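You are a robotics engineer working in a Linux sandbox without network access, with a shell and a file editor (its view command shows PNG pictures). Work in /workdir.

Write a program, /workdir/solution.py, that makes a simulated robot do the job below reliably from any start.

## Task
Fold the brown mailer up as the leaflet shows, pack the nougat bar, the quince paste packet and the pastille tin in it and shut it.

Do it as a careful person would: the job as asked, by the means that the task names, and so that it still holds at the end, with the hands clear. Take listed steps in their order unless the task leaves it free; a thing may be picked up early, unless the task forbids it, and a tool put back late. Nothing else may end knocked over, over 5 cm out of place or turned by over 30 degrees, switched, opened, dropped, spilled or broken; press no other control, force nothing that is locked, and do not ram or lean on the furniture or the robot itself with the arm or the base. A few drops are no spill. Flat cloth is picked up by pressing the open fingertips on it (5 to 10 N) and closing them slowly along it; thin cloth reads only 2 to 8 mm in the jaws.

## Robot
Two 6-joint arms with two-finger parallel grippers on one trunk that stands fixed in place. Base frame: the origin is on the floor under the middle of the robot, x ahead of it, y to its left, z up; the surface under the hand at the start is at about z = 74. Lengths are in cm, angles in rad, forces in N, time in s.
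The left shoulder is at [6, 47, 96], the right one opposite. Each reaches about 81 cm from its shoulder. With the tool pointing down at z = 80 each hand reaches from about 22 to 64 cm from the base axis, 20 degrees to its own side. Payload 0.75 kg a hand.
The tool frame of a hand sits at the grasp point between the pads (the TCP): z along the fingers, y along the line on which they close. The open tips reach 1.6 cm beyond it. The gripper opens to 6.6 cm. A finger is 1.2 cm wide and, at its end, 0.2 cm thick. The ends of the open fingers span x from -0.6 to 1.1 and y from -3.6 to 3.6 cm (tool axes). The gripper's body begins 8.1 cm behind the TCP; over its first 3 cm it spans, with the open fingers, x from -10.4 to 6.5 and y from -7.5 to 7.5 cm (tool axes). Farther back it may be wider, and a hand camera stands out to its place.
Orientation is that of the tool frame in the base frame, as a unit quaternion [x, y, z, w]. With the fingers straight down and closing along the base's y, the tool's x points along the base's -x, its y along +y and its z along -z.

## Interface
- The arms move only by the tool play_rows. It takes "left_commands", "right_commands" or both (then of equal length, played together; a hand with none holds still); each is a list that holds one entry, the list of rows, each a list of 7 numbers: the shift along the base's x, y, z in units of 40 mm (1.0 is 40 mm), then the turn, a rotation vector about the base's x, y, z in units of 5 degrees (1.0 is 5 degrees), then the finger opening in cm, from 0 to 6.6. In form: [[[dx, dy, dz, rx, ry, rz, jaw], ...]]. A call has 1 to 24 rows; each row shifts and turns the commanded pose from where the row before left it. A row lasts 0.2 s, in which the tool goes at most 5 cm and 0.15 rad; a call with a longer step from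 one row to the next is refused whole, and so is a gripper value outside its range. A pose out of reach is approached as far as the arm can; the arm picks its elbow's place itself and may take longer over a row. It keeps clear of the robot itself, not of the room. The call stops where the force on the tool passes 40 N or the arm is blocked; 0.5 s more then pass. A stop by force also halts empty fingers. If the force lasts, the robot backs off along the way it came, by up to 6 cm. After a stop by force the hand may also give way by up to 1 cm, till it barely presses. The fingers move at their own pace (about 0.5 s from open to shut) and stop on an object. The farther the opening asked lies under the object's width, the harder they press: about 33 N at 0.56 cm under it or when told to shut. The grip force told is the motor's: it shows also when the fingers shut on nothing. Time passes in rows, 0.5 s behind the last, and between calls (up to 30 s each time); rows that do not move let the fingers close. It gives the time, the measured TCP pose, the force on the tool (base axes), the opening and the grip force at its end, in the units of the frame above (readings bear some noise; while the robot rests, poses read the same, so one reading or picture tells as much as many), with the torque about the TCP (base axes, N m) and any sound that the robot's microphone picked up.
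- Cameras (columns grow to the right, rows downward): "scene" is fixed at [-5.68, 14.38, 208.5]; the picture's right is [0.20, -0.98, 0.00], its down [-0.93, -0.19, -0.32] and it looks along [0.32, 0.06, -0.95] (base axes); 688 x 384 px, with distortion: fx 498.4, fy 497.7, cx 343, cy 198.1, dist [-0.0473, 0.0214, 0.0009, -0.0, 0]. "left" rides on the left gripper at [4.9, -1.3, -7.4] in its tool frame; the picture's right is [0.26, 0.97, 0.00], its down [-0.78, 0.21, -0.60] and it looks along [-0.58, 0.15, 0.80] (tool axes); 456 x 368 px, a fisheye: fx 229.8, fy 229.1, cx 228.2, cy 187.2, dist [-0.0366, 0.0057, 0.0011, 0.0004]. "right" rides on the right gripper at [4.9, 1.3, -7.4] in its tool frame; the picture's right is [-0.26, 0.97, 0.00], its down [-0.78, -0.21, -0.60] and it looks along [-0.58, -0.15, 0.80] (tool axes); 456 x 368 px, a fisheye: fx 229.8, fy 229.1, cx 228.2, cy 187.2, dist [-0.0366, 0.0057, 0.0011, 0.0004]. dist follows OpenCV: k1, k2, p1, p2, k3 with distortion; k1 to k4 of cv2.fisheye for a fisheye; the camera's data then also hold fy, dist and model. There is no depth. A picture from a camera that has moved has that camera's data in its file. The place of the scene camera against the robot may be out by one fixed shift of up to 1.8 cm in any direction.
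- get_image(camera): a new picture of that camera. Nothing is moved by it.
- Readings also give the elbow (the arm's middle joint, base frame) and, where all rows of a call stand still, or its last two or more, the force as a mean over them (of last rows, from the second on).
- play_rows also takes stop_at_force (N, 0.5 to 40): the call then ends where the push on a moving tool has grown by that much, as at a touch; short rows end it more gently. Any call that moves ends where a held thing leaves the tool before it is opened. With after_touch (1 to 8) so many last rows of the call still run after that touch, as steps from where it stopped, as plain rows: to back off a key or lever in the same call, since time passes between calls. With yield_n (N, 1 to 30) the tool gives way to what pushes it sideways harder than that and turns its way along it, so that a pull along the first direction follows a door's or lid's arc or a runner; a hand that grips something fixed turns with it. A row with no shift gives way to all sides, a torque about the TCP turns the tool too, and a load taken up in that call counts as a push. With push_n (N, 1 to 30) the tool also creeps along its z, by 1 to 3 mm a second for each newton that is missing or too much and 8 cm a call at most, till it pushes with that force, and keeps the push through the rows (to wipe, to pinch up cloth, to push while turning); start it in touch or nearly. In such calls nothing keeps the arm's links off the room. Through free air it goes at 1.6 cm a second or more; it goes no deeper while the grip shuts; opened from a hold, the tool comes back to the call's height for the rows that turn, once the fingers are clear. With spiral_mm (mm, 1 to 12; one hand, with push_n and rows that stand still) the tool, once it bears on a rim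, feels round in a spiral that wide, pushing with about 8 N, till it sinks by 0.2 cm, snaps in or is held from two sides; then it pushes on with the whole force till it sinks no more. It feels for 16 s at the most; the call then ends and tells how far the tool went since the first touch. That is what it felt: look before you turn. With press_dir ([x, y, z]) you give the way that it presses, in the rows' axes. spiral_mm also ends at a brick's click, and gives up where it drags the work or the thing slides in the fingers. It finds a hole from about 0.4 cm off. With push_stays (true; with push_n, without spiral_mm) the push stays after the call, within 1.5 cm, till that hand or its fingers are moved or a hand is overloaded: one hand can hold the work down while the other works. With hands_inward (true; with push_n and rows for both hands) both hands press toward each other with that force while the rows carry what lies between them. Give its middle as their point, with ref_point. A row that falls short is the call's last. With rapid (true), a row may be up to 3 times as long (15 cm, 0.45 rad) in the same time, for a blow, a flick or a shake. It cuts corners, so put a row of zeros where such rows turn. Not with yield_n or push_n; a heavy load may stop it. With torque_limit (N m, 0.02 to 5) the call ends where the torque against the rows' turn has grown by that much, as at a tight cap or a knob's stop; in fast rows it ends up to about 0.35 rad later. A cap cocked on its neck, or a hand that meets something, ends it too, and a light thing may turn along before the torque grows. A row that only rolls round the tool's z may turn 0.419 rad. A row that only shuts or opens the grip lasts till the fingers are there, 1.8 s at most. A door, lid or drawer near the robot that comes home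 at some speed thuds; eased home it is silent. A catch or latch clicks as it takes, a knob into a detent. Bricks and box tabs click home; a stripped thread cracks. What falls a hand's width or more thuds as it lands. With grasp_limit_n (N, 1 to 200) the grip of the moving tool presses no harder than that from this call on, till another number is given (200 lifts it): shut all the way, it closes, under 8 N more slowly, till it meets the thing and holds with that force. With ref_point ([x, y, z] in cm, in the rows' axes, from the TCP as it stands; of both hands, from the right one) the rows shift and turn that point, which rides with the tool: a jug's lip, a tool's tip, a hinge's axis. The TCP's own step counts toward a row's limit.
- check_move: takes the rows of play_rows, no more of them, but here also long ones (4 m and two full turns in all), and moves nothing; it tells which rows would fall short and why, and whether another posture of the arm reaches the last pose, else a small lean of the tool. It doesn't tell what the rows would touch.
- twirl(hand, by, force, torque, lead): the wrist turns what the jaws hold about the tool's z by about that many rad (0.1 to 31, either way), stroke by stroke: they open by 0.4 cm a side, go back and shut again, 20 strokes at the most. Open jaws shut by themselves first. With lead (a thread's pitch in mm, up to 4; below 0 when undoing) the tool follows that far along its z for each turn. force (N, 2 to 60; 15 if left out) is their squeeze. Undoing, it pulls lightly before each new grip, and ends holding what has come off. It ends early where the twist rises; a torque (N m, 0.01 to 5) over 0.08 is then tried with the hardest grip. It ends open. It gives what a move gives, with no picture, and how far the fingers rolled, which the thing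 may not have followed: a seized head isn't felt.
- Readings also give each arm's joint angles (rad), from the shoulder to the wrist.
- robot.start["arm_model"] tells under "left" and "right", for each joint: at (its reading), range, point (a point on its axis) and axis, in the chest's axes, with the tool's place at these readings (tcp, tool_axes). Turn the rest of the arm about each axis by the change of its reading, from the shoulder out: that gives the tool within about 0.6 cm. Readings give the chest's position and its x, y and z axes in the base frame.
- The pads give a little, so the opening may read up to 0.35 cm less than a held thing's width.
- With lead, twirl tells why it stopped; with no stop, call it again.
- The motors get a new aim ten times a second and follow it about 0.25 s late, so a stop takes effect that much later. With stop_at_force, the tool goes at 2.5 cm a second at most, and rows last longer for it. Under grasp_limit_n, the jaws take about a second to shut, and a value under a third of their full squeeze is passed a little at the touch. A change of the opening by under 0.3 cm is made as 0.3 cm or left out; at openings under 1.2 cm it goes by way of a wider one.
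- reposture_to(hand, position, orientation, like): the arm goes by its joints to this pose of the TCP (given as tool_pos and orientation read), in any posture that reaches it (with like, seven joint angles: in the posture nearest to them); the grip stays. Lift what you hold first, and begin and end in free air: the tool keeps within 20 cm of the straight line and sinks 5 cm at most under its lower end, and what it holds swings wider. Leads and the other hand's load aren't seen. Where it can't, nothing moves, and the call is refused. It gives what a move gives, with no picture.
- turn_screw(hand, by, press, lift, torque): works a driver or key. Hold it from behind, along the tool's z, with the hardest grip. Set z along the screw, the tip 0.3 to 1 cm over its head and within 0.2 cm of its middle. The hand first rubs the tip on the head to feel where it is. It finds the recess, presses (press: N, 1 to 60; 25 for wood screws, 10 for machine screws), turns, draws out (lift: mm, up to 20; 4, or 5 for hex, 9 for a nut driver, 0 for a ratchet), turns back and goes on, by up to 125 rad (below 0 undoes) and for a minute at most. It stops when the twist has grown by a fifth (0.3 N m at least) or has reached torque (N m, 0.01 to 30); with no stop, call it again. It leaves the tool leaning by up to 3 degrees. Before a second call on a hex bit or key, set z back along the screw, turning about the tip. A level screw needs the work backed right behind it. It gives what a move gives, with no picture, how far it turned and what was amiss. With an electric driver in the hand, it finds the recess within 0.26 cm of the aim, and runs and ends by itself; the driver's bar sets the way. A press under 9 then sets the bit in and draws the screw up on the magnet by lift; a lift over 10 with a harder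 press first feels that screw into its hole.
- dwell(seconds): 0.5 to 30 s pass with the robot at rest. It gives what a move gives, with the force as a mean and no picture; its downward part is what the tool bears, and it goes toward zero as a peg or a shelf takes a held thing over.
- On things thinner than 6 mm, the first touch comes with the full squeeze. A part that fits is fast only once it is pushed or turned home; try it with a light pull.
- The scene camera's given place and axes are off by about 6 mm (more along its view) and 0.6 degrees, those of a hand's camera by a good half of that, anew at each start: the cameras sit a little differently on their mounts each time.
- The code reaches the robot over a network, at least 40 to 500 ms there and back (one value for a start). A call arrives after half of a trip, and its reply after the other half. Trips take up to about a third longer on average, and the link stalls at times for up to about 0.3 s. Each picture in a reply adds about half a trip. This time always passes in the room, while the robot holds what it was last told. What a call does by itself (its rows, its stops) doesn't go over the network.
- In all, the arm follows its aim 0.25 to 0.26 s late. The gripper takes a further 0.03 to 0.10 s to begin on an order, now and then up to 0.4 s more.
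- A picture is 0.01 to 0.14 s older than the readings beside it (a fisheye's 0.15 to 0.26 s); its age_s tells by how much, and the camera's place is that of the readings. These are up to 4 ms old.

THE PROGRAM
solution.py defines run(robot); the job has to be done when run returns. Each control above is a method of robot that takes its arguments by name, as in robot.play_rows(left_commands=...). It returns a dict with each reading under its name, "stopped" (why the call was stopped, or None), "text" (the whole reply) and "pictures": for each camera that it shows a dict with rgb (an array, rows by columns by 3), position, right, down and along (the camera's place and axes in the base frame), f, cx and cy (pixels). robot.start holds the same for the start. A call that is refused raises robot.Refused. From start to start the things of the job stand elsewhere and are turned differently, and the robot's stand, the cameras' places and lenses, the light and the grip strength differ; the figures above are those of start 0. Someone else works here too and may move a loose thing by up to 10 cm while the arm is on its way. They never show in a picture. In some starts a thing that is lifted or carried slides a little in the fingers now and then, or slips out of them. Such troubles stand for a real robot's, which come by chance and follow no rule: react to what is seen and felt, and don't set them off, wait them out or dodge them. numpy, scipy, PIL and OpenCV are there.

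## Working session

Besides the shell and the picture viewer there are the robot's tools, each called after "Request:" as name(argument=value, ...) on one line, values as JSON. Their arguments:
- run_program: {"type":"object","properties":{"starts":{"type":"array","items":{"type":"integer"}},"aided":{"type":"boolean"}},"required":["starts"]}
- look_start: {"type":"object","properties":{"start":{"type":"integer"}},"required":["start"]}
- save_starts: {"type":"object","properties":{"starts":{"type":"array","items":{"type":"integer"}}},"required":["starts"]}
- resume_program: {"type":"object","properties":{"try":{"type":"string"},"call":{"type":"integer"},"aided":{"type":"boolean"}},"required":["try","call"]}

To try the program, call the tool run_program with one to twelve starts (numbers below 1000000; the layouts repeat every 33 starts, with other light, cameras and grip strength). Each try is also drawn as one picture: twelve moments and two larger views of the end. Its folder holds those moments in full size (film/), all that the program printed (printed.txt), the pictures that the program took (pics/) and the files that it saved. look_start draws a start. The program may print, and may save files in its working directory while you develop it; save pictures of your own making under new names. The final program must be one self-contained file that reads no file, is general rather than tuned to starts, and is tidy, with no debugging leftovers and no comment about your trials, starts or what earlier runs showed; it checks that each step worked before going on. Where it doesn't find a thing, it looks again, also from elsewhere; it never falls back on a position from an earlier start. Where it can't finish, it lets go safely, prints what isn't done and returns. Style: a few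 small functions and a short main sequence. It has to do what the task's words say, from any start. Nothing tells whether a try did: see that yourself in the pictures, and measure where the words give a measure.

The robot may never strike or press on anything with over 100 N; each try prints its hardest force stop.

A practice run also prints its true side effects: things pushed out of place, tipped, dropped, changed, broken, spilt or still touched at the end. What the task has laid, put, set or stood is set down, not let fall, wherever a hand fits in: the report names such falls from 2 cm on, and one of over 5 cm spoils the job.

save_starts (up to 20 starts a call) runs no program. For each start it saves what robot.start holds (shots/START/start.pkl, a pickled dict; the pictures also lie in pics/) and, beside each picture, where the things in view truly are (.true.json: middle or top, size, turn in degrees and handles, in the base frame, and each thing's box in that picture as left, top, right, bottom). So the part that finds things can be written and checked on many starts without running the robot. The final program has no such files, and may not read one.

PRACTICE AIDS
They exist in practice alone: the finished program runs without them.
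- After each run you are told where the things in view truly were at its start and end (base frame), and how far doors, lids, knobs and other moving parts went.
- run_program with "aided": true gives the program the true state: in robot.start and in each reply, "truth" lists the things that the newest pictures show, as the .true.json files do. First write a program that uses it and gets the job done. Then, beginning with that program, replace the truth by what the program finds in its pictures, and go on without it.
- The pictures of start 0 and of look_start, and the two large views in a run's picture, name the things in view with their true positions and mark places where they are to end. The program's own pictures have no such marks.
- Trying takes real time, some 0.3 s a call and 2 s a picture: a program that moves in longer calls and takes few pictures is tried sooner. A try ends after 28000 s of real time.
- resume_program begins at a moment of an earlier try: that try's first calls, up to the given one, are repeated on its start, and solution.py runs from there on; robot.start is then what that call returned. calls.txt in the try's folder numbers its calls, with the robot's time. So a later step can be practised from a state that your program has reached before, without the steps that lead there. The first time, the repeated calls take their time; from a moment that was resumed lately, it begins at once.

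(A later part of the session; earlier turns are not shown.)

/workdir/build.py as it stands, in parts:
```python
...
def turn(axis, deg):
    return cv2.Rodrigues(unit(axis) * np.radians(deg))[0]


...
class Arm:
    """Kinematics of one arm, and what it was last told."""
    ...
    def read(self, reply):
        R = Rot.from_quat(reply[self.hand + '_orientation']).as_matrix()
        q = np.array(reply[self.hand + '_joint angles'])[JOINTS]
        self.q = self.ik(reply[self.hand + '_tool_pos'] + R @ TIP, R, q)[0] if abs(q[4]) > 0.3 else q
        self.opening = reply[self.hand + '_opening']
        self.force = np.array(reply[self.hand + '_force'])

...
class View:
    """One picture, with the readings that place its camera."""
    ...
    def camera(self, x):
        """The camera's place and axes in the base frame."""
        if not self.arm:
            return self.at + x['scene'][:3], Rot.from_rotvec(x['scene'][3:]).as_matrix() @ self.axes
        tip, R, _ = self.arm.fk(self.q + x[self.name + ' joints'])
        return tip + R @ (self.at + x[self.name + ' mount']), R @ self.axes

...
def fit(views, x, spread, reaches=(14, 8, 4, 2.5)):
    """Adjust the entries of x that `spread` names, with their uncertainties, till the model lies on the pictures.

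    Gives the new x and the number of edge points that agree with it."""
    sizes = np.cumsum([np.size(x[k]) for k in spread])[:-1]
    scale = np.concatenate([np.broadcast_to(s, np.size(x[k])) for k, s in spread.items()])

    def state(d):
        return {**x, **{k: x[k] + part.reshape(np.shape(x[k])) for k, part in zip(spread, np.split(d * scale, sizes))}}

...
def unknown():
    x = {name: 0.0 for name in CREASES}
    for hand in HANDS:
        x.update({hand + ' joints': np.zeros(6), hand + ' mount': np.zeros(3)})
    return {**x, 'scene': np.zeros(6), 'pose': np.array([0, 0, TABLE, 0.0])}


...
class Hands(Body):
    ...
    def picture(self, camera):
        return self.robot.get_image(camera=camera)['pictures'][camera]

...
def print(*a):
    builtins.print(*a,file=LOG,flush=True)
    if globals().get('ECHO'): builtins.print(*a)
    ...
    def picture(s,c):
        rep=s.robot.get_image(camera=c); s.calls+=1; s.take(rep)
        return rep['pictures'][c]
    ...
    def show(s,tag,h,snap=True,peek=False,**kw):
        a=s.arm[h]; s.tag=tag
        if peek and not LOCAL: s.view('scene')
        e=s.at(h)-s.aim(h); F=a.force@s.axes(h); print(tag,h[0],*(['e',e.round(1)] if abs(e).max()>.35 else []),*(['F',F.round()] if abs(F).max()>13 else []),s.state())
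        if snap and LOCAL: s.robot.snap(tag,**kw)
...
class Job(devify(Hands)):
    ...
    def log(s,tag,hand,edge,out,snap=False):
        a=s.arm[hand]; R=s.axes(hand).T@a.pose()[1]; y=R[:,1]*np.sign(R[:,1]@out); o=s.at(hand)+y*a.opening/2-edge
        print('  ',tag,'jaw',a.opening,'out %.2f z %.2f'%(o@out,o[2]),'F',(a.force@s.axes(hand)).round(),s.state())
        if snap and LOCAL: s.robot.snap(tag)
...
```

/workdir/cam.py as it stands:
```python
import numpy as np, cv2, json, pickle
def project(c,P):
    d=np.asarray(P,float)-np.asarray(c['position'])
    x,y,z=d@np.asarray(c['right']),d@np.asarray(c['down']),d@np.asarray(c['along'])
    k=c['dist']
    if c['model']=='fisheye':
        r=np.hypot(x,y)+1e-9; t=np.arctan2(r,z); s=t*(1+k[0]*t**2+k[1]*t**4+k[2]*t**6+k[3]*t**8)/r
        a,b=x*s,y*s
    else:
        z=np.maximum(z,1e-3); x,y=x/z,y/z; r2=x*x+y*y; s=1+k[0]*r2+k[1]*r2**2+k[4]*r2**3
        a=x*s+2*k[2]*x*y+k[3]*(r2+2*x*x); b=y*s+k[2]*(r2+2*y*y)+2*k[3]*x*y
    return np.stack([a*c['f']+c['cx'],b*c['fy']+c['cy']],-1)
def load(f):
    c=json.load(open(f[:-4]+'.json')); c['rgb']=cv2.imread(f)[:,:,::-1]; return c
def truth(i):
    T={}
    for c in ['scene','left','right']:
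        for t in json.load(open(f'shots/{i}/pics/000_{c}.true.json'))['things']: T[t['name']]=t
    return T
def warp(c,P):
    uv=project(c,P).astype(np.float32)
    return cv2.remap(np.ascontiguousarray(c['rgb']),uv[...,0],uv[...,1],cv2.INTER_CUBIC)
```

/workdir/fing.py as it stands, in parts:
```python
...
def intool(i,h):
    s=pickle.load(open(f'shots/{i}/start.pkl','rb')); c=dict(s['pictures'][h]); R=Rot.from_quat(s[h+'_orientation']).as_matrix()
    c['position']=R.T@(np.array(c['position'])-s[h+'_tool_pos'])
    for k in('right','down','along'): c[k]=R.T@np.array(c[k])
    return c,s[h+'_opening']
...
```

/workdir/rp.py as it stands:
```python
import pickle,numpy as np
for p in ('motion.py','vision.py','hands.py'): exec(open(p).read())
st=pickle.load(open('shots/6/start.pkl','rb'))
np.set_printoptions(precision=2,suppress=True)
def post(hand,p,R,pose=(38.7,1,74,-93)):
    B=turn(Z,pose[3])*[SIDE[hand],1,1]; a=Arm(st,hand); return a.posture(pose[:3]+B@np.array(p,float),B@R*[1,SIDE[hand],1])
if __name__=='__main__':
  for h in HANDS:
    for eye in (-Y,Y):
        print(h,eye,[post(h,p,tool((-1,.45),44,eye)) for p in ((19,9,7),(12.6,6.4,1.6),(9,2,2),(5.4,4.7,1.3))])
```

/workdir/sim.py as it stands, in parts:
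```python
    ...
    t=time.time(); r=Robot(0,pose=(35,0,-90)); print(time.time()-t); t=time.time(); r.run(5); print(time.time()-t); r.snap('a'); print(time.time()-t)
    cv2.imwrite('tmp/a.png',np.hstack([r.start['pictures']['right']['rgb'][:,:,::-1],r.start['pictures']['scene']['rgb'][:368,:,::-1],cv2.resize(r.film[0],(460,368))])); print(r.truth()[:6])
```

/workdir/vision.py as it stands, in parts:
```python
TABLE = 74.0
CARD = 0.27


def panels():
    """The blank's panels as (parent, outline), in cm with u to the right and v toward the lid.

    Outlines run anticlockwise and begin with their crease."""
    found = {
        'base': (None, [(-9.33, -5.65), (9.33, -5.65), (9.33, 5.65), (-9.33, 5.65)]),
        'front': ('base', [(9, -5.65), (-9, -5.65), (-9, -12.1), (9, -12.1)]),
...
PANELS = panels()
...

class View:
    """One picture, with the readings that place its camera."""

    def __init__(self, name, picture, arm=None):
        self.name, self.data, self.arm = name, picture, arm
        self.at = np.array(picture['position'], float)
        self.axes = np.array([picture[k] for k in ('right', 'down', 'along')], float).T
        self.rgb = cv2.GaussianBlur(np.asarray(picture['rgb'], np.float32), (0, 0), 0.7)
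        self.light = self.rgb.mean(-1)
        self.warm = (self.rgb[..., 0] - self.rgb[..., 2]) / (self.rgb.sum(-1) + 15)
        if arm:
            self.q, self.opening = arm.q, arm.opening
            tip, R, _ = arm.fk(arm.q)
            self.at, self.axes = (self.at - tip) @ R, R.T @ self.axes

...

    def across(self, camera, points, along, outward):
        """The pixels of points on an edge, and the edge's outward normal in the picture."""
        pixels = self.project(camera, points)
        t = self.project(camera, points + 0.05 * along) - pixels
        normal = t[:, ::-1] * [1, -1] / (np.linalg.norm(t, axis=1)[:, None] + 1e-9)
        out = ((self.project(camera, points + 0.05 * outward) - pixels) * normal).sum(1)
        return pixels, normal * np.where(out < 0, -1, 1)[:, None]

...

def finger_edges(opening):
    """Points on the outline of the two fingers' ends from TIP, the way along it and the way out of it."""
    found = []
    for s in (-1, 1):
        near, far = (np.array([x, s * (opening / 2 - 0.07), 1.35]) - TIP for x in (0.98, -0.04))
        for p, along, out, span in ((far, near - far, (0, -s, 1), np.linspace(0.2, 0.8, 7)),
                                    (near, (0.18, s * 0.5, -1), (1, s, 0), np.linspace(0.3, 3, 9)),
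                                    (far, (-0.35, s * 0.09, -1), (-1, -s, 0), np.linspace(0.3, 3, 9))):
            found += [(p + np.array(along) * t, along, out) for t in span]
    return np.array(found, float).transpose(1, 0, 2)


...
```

```bash
cd /workdir && grep -h "^dragged\|^==\|look" runs/029_start{6,26,39,59,92}/log.txt | cut -c1-120 | awk '/^dragged/{print; getline; print; next} /== place/{print}'; python - <<'E'
from cam import truth
import numpy as np
for i in range(33):
    T=truth(i); print(i,' '.join(f"{n[:3]}({T[n]['centre'][0]:.0f},{T[n]['centre'][1]:.0f},{T[n]['yaw']:.0f})" if n in T else f'{n[:3]}-' for n in ('brown mailer','quince paste packet','nougat bar','pastille tin')))
E
```

```text
== place 0 0
dragged l e [ 0.7  0.4 -0.1] F [14. -6. 15.] box[-1.  -1.6 -2. ] 
  look 641 [-0.06  0.04 -0.62]
dragged l e [ 0.5 -0.2 -0.1] box[-0.1 -0.4 -1. ] 
  look 625 [-0.01  0.06 -0.17]
== place 0 0
dragged l box[-0.7 -1.3  1. ] 
  look 620 [-0.1   0.04  0.1 ]
dragged l e [-0.  -0.4 -0.1] F [  7. -12.  14.] box[ 0.9 -0.2  2. ] 
  look 611 [-0.07 -0.05  0.51]
== place 0 0
dragged l e [0.7 0.6 0. ] F [14. -5. 18.] box[-1.9 -2.2 -3.8] 
  look 592 [-0.13 -0.04 -0.24]
dragged l e [0.5 0.2 0.1] F [11. -5. 15.] box[-0.8 -0.5 -1.8] 
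  look 586 [-0.11 -0.04 -0.3 ]
== place 0 0
dragged l e [ 0.5 -0.2  0. ] box[-0.6 -1.6  1.6] 
  look 619 [-0.11  0.04  0.64]
dragged l e [ 0.5  0.4 -0.1] F [12. -4. 15.] box[-0.4 -0.3  0.6] 
  look 592 [-0.1   0.05 -0.03]
dragged l e [-0.2 -0.4 -0. ] F [  6. -13.  14.] box[ 1.  -0.4  1.6] 
  look 639 [-0.15 -0.06  0.31]
dragged l e [ 0.1 -0.5 -0. ] F [ 11. -13.  18.] box[ 0.5 -0.2  0.6] 
  look 623 [-0.06 -0.03  0.21]
== place 0 0
dragged l box[-0.6 -1.2  1.8] 
  look 602 [-0.09  0.07  0.35]
0 bro(31,10,-79) qui(45,-9,-15) nou(44,36,-155) pas(41,48,-3)
1 bro(29,-6,-148) qui(32,-39,-62) nou(44,13,-145) pas(55,-10,-98)
2 bro(31,9,-84) qui(30,-20,104) nou(35,50,-110) pas(45,52,9)
3 bro(28,11,-89) qui(32,-21,86) nou(31,43,-17) pas(32,55,125)
4 bro(32,-10,-142) qui(30,-42,-97) nou(50,18,-140) pas(63,8,-126)
5 bro(27,13,-120) qui(32,-19,-135) nou(40,40,-30) pas(37,57,-84)
6 bro(34,12,-94) qui(24,-17,-137) nou(26,46,12) pas(41,44,46)
7 bro(29,13,-61) qui(36,-23,156) nou(36,43,-31) pas(35,58,106)
8 bro(26,13,-78) qui(44,-8,132) nou(27,50,117) pas(35,43,-88)
9 bro(25,17,-89) qui(46,-20,-150) nou(44,48,109) pas(49,35,175)
10 bro(30,-4,-130) qui(25,-42,110) nou(61,-6,155) pas(56,5,66)
11 bro(30,12,-84) qui(42,-17,-169) nou(25,46,41) pas(41,38,26)
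12 bro(28,11,-101) qui(45,-14,-43) nou(31,48,-54) pas(48,38,-113)
13 bro(29,11,-103) qui(34,-18,140) nou(48,37,97) pas(28,53,154)
14 bro(31,10,-99) qui(34,-18,-174) nou(46,37,0) pas(34,41,-171)
15 bro(24,22,-77) qui(25,-19,-62) nou(31,44,-113) pas(45,40,-48)
16 bro(27,10,-114) qui(44,-15,159) nou(38,50,-70) pas(41,36,130)
17 bro(29,9,-67) qui(28,-17,-12) nou(29,44,-95) pas(42,36,60)
18 bro(29,23,-113) qui(28,-18,-105) nou(30,46,-111) pas(46,55,-117)
19 bro(28,9,-65) qui(28,-18,163) nou(41,42,-34) pas(24,40,-42)
20 bro(29,10,-80) qui(34,-19,-68) nou(26,50,110) pas(40,39,-161)
21 bro(30,9,-73) qui(51,-13,6) nou(25,48,92) pas(43,46,168)
22 bro(32,4,-103) qui(37,-23,104) nou(45,34,1) pas(35,47,-84)
23 bro(24,17,-83) qui(45,-18,108) nou(28,46,-154) pas(49,42,-25)
24 bro(28,9,-100) qui(50,-17,109) nou(41,38,-112) pas(29,57,47)
25 bro(28,15,-117) qui(40,-22,-68) nou(36,47,1) pas(49,37,-124)
26 bro(35,9,-106) qui(24,-23,-14) nou(24,37,-24) pas(45,45,-174)
27 bro(32,12,-77) qui(36,-22,-59) nou(31,56,132) pas(42,39,-84)
28 bro(31,23,-124) qui(27,-20,41) nou(33,57,174) pas(49,42,-23)
29 bro(26,20,-93) qui(34,-14,14) nou(35,47,14) pas(42,39,-162)
30 bro(31,-11,-159) qui(25,-43,-121) nou(63,8,20) pas(58,-13,37)
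31 bro(26,13,-96) qui(48,-11,-113) nou(27,52,-143) pas(41,35,-69)
32 bro(30,16,-88) qui(39,-16,-90) nou(40,53,121) pas(46,37,72)
```

```bash
cd /workdir && cat cam.py | head -60; python - <<'E'
exec(open('rp.py').read().split("if __name__")[0])
from cam import truth
tiles=[]
for i in range(33):
    st=pickle.load(open(f'shots/{i}/start.pkl','rb')); v=View('scene',st['pictures']['scene']); x=unknown(); T=truth(i); row=[]; txt=''
    rgb=np.asarray(st['pictures']['scene']['rgb'])
    for n in ('quince paste packet','nougat bar','pastille tin'):
        p=v.project(v.camera(x),np.array([*T[n]['centre'][:2],75.6])); c=cv2.getRectSubPix(rgb,(56,56),tuple(map(float,p))); row.append(cv2.resize(c,None,fx=2,fy=2,interpolation=cv2.INTER_NEAREST))
    im=np.hstack(row); cv2.putText(im,str(i),(2,12),0,.45,(255,0,0),1); tiles.append(im)
tiles+=[tiles[0]*0]*2
cv2.imwrite('tmp/a.png',np.vstack([np.hstack(tiles[k:k+5]) for k in range(0,35,5)])[:,:,::-1])
E
```

```text
import numpy as np, cv2, json, pickle
def project(c,P):
    d=np.asarray(P,float)-np.asarray(c['position'])
    x,y,z=d@np.asarray(c['right']),d@np.asarray(c['down']),d@np.asarray(c['along'])
    k=c['dist']
    if c['model']=='fisheye':
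        r=np.hypot(x,y)+1e-9; t=np.arctan2(r,z); s=t*(1+k[0]*t**2+k[1]*t**4+k[2]*t**6+k[3]*t**8)/r
        a,b=x*s,y*s
    else:
        z=np.maximum(z,1e-3); x,y=x/z,y/z; r2=x*x+y*y; s=1+k[0]*r2+k[1]*r2**2+k[4]*r2**3
        a=x*s+2*k[2]*x*y+k[3]*(r2+2*x*x); b=y*s+k[2]*(r2+2*y*y)+2*k[3]*x*y
    return np.stack([a*c['f']+c['cx'],b*c['fy']+c['cy']],-1)
def load(f):
    c=json.load(open(f[:-4]+'.json')); c['rgb']=cv2.imread(f)[:,:,::-1]; return c
def truth(i):
    T={}
    for c in ['scene','left','right']:
        for t in json.load(open(f'shots/{i}/pics/000_{c}.true.json'))['things']: T[t['name']]=t
    return T
def warp(c,P):
    uv=project(c,P).astype(np.float32)
    return cv2.remap(np.ascontiguousarray(c['rgb']),uv[...,0],uv[...,1],cv2.INTER_CUBIC)
```

View /workdir/tmp/a.png

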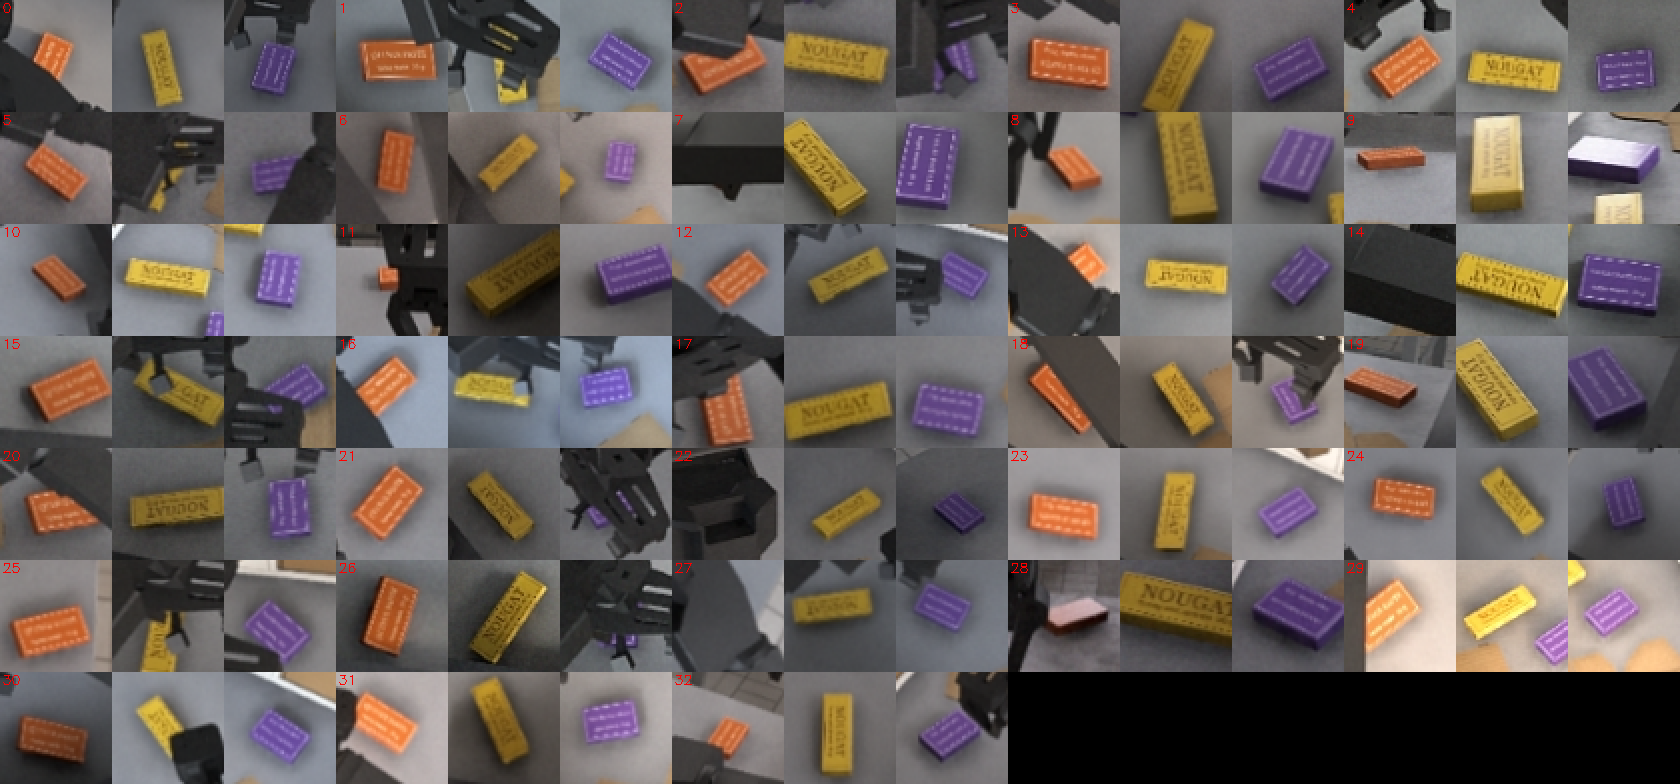

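```bash
cd /workdir && python - <<'E'
exec(open('rp.py').read().split("if __name__")[0])
from cam import truth
import colorsys
x=unknown(); out={}
def grey(rgb):
    p=rgb[::3,::3].reshape(-1,3); p=p[(p.min(1)>45)&(p.max(1)<250)]; c=np.log(p/p[:,1:2]); m=np.zeros(3)
    for w in (.25,.15,.1,.06,.06): m=np.median(c[np.abs(c-m).max(1)<w],0)
    return np.exp(m)
for i in range(33):
    st=pickle.load(open(f'shots/{i}/start.pkl','rb')); T=truth(i); line=f'{i:2}'
    for c in ('scene','left','right'):
        v=View(c,st['pictures'][c],None if c=='scene' else Arm(st,c)); g=grey(v.rgb); line+=f' | {g[0]:.2f} {g[2]:.2f}'
        rgb=v.rgb/g; hsv=cv2.cvtColor((rgb/255).astype(np.float32),cv2.COLOR_RGB2HSV)
        for n in ('brown mailer','quince paste packet','nougat bar','pastille tin'):
            t=T[n]; sz=(15,9) if n[0]=='b' else np.array(t['size'][:2])*.7; z=74.3 if n[0]=='b' else 75.6
            P=np.array([[a,b,0] for a in np.linspace(-.5,.5,9)*sz[0] for b in np.linspace(-.5,.5,7)*sz[1]])@turn(Z,t['yaw']).T+[*t['centre'][:2],z]
            p=v.project(v.camera(x),P).round().astype(int); H,W=v.light.shape; ok=(p>=0).all(1)&(p[:,0]<W)&(p[:,1]<H); s=hsv[p[ok,1],p[ok,0]]; s=s[(s[:,1]>.13)&(s[:,2]>.2)]
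            if len(s)>35: out.setdefault((n[:3],c),[]).append([i,*np.median(s,0)])
    print(line,end='   ' if i%2==0 else '\n')
print()
for k,a in sorted(out.items()):
    a=np.array(a); print(k,len(a),'hue',np.percentile(a[:,1],[0,10,50,90,100]).round(),'sat',np.percentile(a[:,2],[0,10,50,90,100]).round(2),'val',np.percentile(a[:,3],[0,50,100]).round(2))
E
```

```text
 0 | 1.03 0.97 | 0.98 1.01 | 1.04 1.00    1 | 0.99 0.98 | 1.01 0.99 | 0.98 1.03
 2 | 1.04 0.98 | 1.01 1.03 | 1.02 1.01    3 | 1.07 0.97 | 1.00 1.00 | 1.03 1.00
 4 | 1.02 0.95 | 1.02 0.96 | 1.00 1.02    5 | 1.05 0.98 | 1.00 1.00 | 1.05 1.01
 6 | 1.11 0.92 | 1.04 0.98 | 1.02 0.99    7 | 1.00 0.98 | 1.00 0.99 | 1.00 1.00
 8 | 1.00 0.99 | 1.03 0.98 | 1.04 0.96    9 | 1.01 1.00 | 1.04 0.99 | 1.00 1.02
10 | 0.98 1.06 | 1.00 1.02 | 1.00 1.07   11 | 1.03 1.00 | 1.02 1.00 | 1.02 1.01
12 | 1.01 1.01 | 1.03 1.00 | 0.97 1.04   13 | 1.02 0.97 | 0.98 1.02 | 1.09 0.91
14 | 0.98 1.00 | 0.99 1.00 | 1.00 1.00   15 | 1.00 0.98 | 1.05 0.96 | 1.04 0.99
16 | 0.98 1.03 | 0.92 1.11 | 1.01 1.06   17 | 1.03 0.98 | 0.96 1.03 | 1.01 1.01
18 | 1.10 0.91 | 1.05 0.93 | 1.04 0.96   19 | 0.99 1.04 | 1.01 1.00 | 1.01 1.02
20 | 1.03 0.97 | 0.98 1.01 | 1.01 1.00   21 | 1.03 0.98 | 1.04 0.98 | 1.05 0.97
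22 | 1.03 0.99 | 1.00 1.03 | 1.02 1.02   23 | 1.06 0.96 | 1.08 0.96 | 1.05 1.00
24 | 1.05 0.97 | 0.99 1.03 | 1.02 1.01   25 | 1.06 0.95 | 1.02 0.98 | 1.02 0.99
26 | 1.01 0.97 | 1.00 0.95 | 1.04 0.96   27 | 1.02 0.99 | 0.97 1.04 | 1.06 1.00
28 | 1.04 1.05 | 1.00 1.05 | 1.02 1.05   29 | 1.08 0.93 | 1.08 0.91 | 1.05 0.93
30 | 1.00 0.99 | 0.98 1.06 | 1.08 0.98   31 | 1.09 0.93 | 1.07 0.96 | 1.02 0.98
32 | 1.06 0.97 | 1.07 0.93 | 1.02 1.00   
('bro', 'left') 23 hue [32. 33. 34. 35. 35.] sat [0.32 0.35 0.37 0.4  0.43] val [0.41 0.6  0.78]
('bro', 'right') 32 hue [32. 34. 35. 35. 35.] sat [0.34 0.36 0.38 0.4  0.44] val [0.48 0.62 0.83]
('bro', 'scene') 33 hue [32. 33. 34. 35. 35.] sat [0.31 0.33 0.36 0.4  0.44] val [0.37 0.49 0.83]
('nou', 'left') 29 hue [43. 43. 45. 47. 54.] sat [0.58 0.65 0.7  0.76 0.8 ] val [0.43 0.69 0.92]
('nou', 'right') 2 hue [45. 46. 46. 46. 46.] sat [0.64 0.64 0.66 0.67 0.68] val [0.75 0.77 0.79]
('nou', 'scene') 30 hue [42. 43. 45. 47. 59.] sat [0.39 0.64 0.69 0.75 0.75] val [0.33 0.59 0.91]
('pas', 'left') 26 hue [261. 263. 265. 267. 268.] sat [0.32 0.39 0.42 0.46 0.5 ] val [0.43 0.62 0.77]
('pas', 'right') 7 hue [263. 264. 265. 268. 268.] sat [0.34 0.36 0.4  0.4  0.41] val [0.62 0.7  0.88]
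('pas', 'scene') 30 hue [256. 259. 261. 267. 270.] sat [0.33 0.39 0.42 0.46 0.49] val [0.34 0.52 0.81]
('qui', 'left') 2 hue [21. 21. 22. 23. 23.] sat [0.59 0.6  0.62 0.63 0.64] val [0.71 0.83 0.95]
('qui', 'right') 21 hue [20. 21. 22. 26. 27.] sat [0.31 0.5  0.58 0.65 0.68] val [0.63 0.88 0.98]
('qui', 'scene') 27 hue [13. 19. 21. 22. 32.] sat [0.2  0.53 0.65 0.68 0.74] val [0.45 0.7  0.9 ]
```

```bash
cd /workdir && python - <<'E'
s=open('vision.py').read()
s=s.replace("""CARD = 0.27
""","""CARD = 0.27
THICK = 1.6                                 # of all three goods
GOODS = {                                   # length, width, range of hue, least saturation
    'pastille tin': (7.2, 4.8, (240, 290), 0.22),
    'quince paste packet': (8.5, 4.5, (5, 29), 0.36),
    'nougat bar': (11, 3.6, (40, 66), 0.45)}
CELL = 0.2
GRID = np.stack(np.meshgrid(np.arange(6, 86, CELL), np.arange(-64, 72, CELL), [0.0]), -1)[:, :, 0]
""")
s=s.replace('''class View:
    """One picture, with the readings that place its camera."""

    def __init__(self, name, picture, arm=None):''','''def grey(picture):
    """The colour that grey things have in this camera."""
    pixels = np.asarray(picture['rgb'], np.float32)[::3, ::3].reshape(-1, 3)
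    pixels = pixels[(pixels.min(1) > 45) & (pixels.max(1) < 250)]
    tints, tint = np.log(pixels / pixels[:, 1:2]), np.zeros(3, np.float32)
    for width in (0.25, 0.15, 0.1, 0.06, 0.06):
        tint = np.median(tints[np.abs(tints - tint).max(1) < width], 0)
    return np.exp(tint)


class View:
    """One picture, with the readings that place its camera."""

    def __init__(self, name, picture, arm=None, tint=1):''')
s=s.replace("np.asarray(picture['rgb'], np.float32), (0, 0), 0.7)","np.asarray(picture['rgb'], np.float32) / tint, (0, 0), 0.7)")
s=s.replace('''    def across(self''','''    def overhead(self, x, z):
        """Hue, saturation and value of the level z, on the cells of GRID; black where it is out of sight."""
        camera, points = self.camera(x), GRID + z * Z
        pixels = self.project(camera, points).astype(np.float32)
        sight = points - camera[0]
        pixels[sight @ camera[1][:, 2] < 0.5 * np.linalg.norm(sight, axis=-1)] = -9
        return cv2.cvtColor(cv2.remap(self.rgb / 255, pixels, None, cv2.INTER_LINEAR), cv2.COLOR_RGB2HSV)

    def across(self''')
s=s.replace('''def finger_edges(''','''def find_good(view, x, name):
    """A good's middle, its turn, and by how much its outline is off the true size; None if it doesn't show."""
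    length, width, hues, least = GOODS[name]
    masks = [cv2.morphologyEx(cv2.inRange(view.overhead(x, z), (hues[0], least, 0.12), (hues[1], 1, 2)),
                              cv2.MORPH_CLOSE, np.ones((5, 5))) for z in (TABLE, TABLE + THICK)]
    mask = cv2.morphologyEx(masks[0] & masks[1], cv2.MORPH_OPEN, np.ones((4, 4)))
    found = []
    for outline in cv2.findContours(mask, cv2.RETR_EXTERNAL, cv2.CHAIN_APPROX_SIMPLE)[0]:
        middle, size, yaw = cv2.minAreaRect(outline)
        off = CELL * (np.sort(size) + 1) - (width, length)
        if cv2.contourArea(outline) * CELL ** 2 > 0.25 * length * width and off.max() < 2.5:
            found.append((GRID[0, 0] + CELL * np.array([*middle, 0]), yaw + 90 * (size[1] > size[0]), np.abs(off).max()))
    return min(found, key=lambda f: f[2], default=None)


def find_blank(views, x):
    """The pose at which the flat blank covers the most brown and the least bare table."""
    votes = 0
    for view in views:
        hue, saturation, value = np.moveaxis(view.overhead(x, TABLE), -1, 0)
        votes += (value > 0.22) * np.where((abs(hue - 34) < 7) & (abs(saturation - 0.36) < 0.15), 1, -1.0 * (value > 0.33))
    votes, cell, best = cv2.resize(np.float32(votes), None, fx=0.25, fy=0.25, interpolation=cv2.INTER_AREA), 4 * CELL, []
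    for yaw in range(-180, 180, 4):
        stamp = np.zeros((81, 81), np.float32)
        for _, outline in PANELS.values():
            cv2.fillConvexPoly(stamp, np.int32(np.round(outline @ turn(Z, yaw)[:2, :2].T / cell + 40)), 1)
        _, score, _, cells = cv2.minMaxLoc(cv2.filter2D(votes, -1, stamp, borderType=cv2.BORDER_CONSTANT))
        best.append((score, *(GRID[0, 0, :2] + cell * (np.array(cells) + 0.375)), TABLE, yaw))
    return np.array(max(best)[1:])


def finger_edges(''')
open('vision.py','w').write(s)
E
cat > vt2.py <<'E'
exec(open('rp.py').read().split("if __name__")[0])
from cam import truth
import time
for i in range(33):
    st=pickle.load(open(f'shots/{i}/start.pkl','rb')); T=truth(i); x=unknown(); t=time.time()
    V=[View(c,st['pictures'][c],None if c=='scene' else Arm(st,c),grey(st['pictures'][c])) for c in ('scene','left','right')]
    m=T['brown mailer']; p=find_blank(V,x); line=f"{i:2} blank {(p-[*m['centre'][:2],74,m['yaw']])[[0,1,3]].round(1)}".ljust(28)
    for n in GOODS:
        F=[(f,v.name) for v in V if (f:=find_good(v,x,n))]
        if not F: line+=' | none'.ljust(30); continue
        f,c=min(F,key=lambda a:a[0][2]); d=f[0][:2]-T[n]['centre'][:2]; worst=max(np.hypot(*(g[0][:2]-T[n]['centre'][:2])) for g,_ in F)
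        line+=f" | {c[0]} {d[0]:4.1f} {d[1]:4.1f} {(f[1]-T[n]['yaw']+90)%180-90:3.0f} q{f[2]:.1f} w{worst:.0f}".ljust(30)
    print(line,round(time.time()-t,1))
E
python vt2.py
```

```text
 0 blank [-1.1  0.1 -1. ]    | l  1.6 -0.2   3 q0.4 w2     | r -0.4  0.5   2 q0.5 w1     | s -1.5  0.9   1 q0.2 w3     1.5
 1 blank [ 0.9 -3.   4. ]    | s  0.2 -0.6  -1 q0.5 w3     | s  0.3 -0.8   1 q0.4 w5     | l  2.9 -0.9   1 q0.1 w5     1.3
 2 blank [-1.2  0.7  0. ]    | l  0.8  1.9  -9 q0.4 w2     | s -0.9  0.7 -14 q0.1 w2     | s  0.3  1.0  -1 q0.2 w3     1.5
 3 blank [-1.2 -0.2  1. ]    | l  0.9 -0.0  -1 q0.4 w1     | s -0.4 -0.4  -0 q0.2 w1     | s -1.0 -0.1   1 q0.2 w1     1.3
 4 blank [-0.4 -0.3 -2. ]    | l  1.3 -1.1  -4 q0.2 w2     | s -1.2  0.5  -0 q0.4 w2     | l  1.8 -0.3  -3 q0.1 w3     1.2
 5 blank [-0.1 -0.7  0. ]    | l -2.1 -0.7   3 q0.1 w2     | r  0.9  0.1  -2 q0.1 w1     | l -1.3 -0.4   2 q0.1 w3     1.0
 6 blank [ 1.1 -0.1  2. ]    | l -0.7 -2.4  -1 q0.2 w2     | s  1.3  0.7  -0 q0.5 w1     | s  1.5  1.0   0 q0.2 w2     1.2
 7 blank [ 0.5 -0.2  1. ]    | l -0.8 -0.4   2 q0.4 w3     | r  1.8  0.4   3 q0.3 w2     | s  2.4  0.4   0 q0.2 w2     1.2
 8 blank [-0.8  0.1 -2. ]    | s -0.1 -1.2  -2 q0.2 w1     | r -1.6  1.3  -2 q0.4 w2     | s -0.2 -1.1  -0 q0.3 w1     1.4
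 9 blank [ 0.  -1.8  1. ]    | l -1.8  0.1   5 q0.2 w2     | s  2.9 -7.5  -3 q0.8 w8     | l -1.4 -0.0  -1 q0.1 w1     1.4
10 blank [-0.6  0.4 -2. ]    | l -0.4  0.6  -3 q0.1 w1     | s -0.8 -0.6  -2 q0.4 w1     | s  0.2 -0.6  -1 q0.1 w1     1.3
11 blank [-1.7 -1.   0. ]    | s -1.6 -1.4  -0 q0.2 w2     | s  0.7 -2.0  79 q3.5 w2     | s -1.5 -1.5   2 q0.1 w2     1.1
12 blank [-1.4  1.5 -7. ]    | l  0.5  1.3  -1 q0.2 w2     | s  0.9 -1.2  -2 q0.4 w5     | s  1.2 -0.7  -0 q0.3 w2     1.5
13 blank [-0.2 -1.  -1. ]    | s  1.2 -1.1  -1 q0.5 w2     | r -1.5 -0.7  -5 q0.2 w4     | s  1.3 -1.0   0 q0.1 w2     1.5
14 blank [-2.5  0.9 -5. ]    | s  0.5  0.4   0 q0.4 w1     | r -3.8  1.5  -3 q0.2 w4     | s  0.6  0.3   0 q0.2 w1     1.4
15 blank [-0.5 -1.2  1. ]    | l  0.0 -0.7  -1 q0.1 w3     | s  0.7 -1.6  -0 q0.3 w2     | l  0.0 -0.6  -1 q0.2 w3     1.0
16 blank [-0.5  0.9 -2. ]    | l  0.5  2.8  -1 q0.2 w3     | s  0.8  1.3  -1 q0.3 w1     | l  1.2  3.2  -2 q0.6 w3     1.3
17 blank [-0.8 -2.2  3. ]    | s -1.5  1.2   0 q0.4 w5     | r  1.3 -2.3   1 q0.2 w3     | s -1.6  1.2   0 q0.4 w3     1.5
18 blank [-0.6  0.5 -3. ]    | l  1.8  0.9   0 q0.2 w2     | s -0.6  0.0  -3 q1.3 w3     | s -0.0 -0.9   1 q0.4 w1     1.3
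19 blank [ 2.5 -1.4  1. ]    | s  2.4 -0.3  -1 q0.0 w2     | s  3.2 -1.4  -1 q0.2 w4     | s  2.6 -0.1   0 q0.0 w3     1.0
20 blank [ 0.1 -1.4  0. ]    | r  1.2  0.2   2 q0.2 w2     | r  0.6  1.3  -0 q0.2 w1     | s  0.2 -0.9  -0 q0.1 w2     1.3
21 blank [-1.  -0.3 -3. ]    | l -2.6 -1.3   8 q0.2 w3     | s  0.3  0.6  -0 q0.3 w4     | s -0.2  0.6   0 q0.3 w4     1.1
22 blank [-0.9 -0.6  3. ]    | s  0.4 -1.5  -1 q0.4 w3     | r  1.0 -0.0   3 q0.3 w1     | l  0.6  1.4  -4 q0.2 w3     1.1
23 blank [-1.3 -0.5 -1. ]    | s -0.7 -0.2  -2 q0.3 w2     | s -1.1 -0.4  -0 q0.2 w1     | s -0.7  0.0  -2 q0.2 w2     1.0
24 blank [0.1 0.7 0. ]       | l  0.4 -2.0   2 q0.2 w2     | s  1.5  0.1   2 q0.3 w2     | s  0.9  0.7   1 q0.2 w2     1.3
25 blank [-2.5  0.1 -3. ]    | l  1.2  1.4   0 q0.4 w2     | s -1.6  0.6  -1 q0.4 w4     | l  0.6  1.4   1 q0.3 w3     1.0
26 blank [-0.3  0.3  2. ]    | l  0.0  0.7   1 q0.3 w1     | r  0.8  2.5   5 q0.1 w3     | s  0.2 -0.1   1 q0.5 w2     1.1
27 blank [-0.1  1.3 -3. ]    | l  1.0  1.8  -1 q0.3 w4     | r -1.7 -1.1  -4 q0.1 w2     | s  0.9  2.1  -0 q0.2 w2     1.1
28 blank [-1.1 -0.7  0. ]    | s -0.6 -1.0  -1 q0.1 w1     | r  0.5  0.3   1 q2.0 w1     | s -0.6 -0.9  -0 q0.3 w2     1.2
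29 blank [-1.3  0.2  1. ]    | l -0.3 -1.8  -2 q0.2 w2     | r  0.5 -0.4   3 q1.5 w1     | s -1.2  2.2  -1 q0.2 w2     1.3
30 blank [-0.9 -0.7 -1. ]    | r -1.4 -3.7  -1 q0.5 w4     | s -1.0  1.1   1 q0.4 w3     | l  1.5  1.0  -0 q0.2 w2     1.4
31 blank [ 0.2 -0.8  0. ]    | r -0.3 -2.3   2 q0.3 w2     | r  0.4 -1.3   2 q0.2 w2     | s  1.1  1.1  -0 q0.6 w2     1.3
32 blank [-0.8 -0.5  0. ]    | r -0.6 -1.8  -0 q0.2 w2     | r -0.9 -0.9   0 q0.3 w2     | l -1.8 -0.0   0 q0.1 w5     1.4
```

```bash
cd /workdir && python - <<'E'
exec(open('rp.py').read().split("if __name__")[0])
ims=[]
for i in (9,23,28,4):
    st=pickle.load(open(f'shots/{i}/start.pkl','rb')); v=View('scene',st['pictures']['scene']); im=np.ascontiguousarray(st['pictures']['scene']['rgb']).copy(); x=unknown()
    for X0 in (50,57,64):
        p=v.project(v.camera(x),np.array([[X0,y,74] for y in np.linspace(-30,66,30)])); cv2.polylines(im,[np.int32(p)],False,(255,0,0),1)
    for y in (25,66):
        p=v.project(v.camera(x),np.array([[57,y,z] for z in (74,84,94,104)])); cv2.polylines(im,[np.int32(p)],False,(0,255,0),1)
    ims.append(cv2.resize(im,(760,430)))
cv2.imwrite('tmp/a.png',np.vstack([np.hstack(ims[:2]),np.hstack(ims[2:])])[:,:,::-1])
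E
```

```text
(no output)
```

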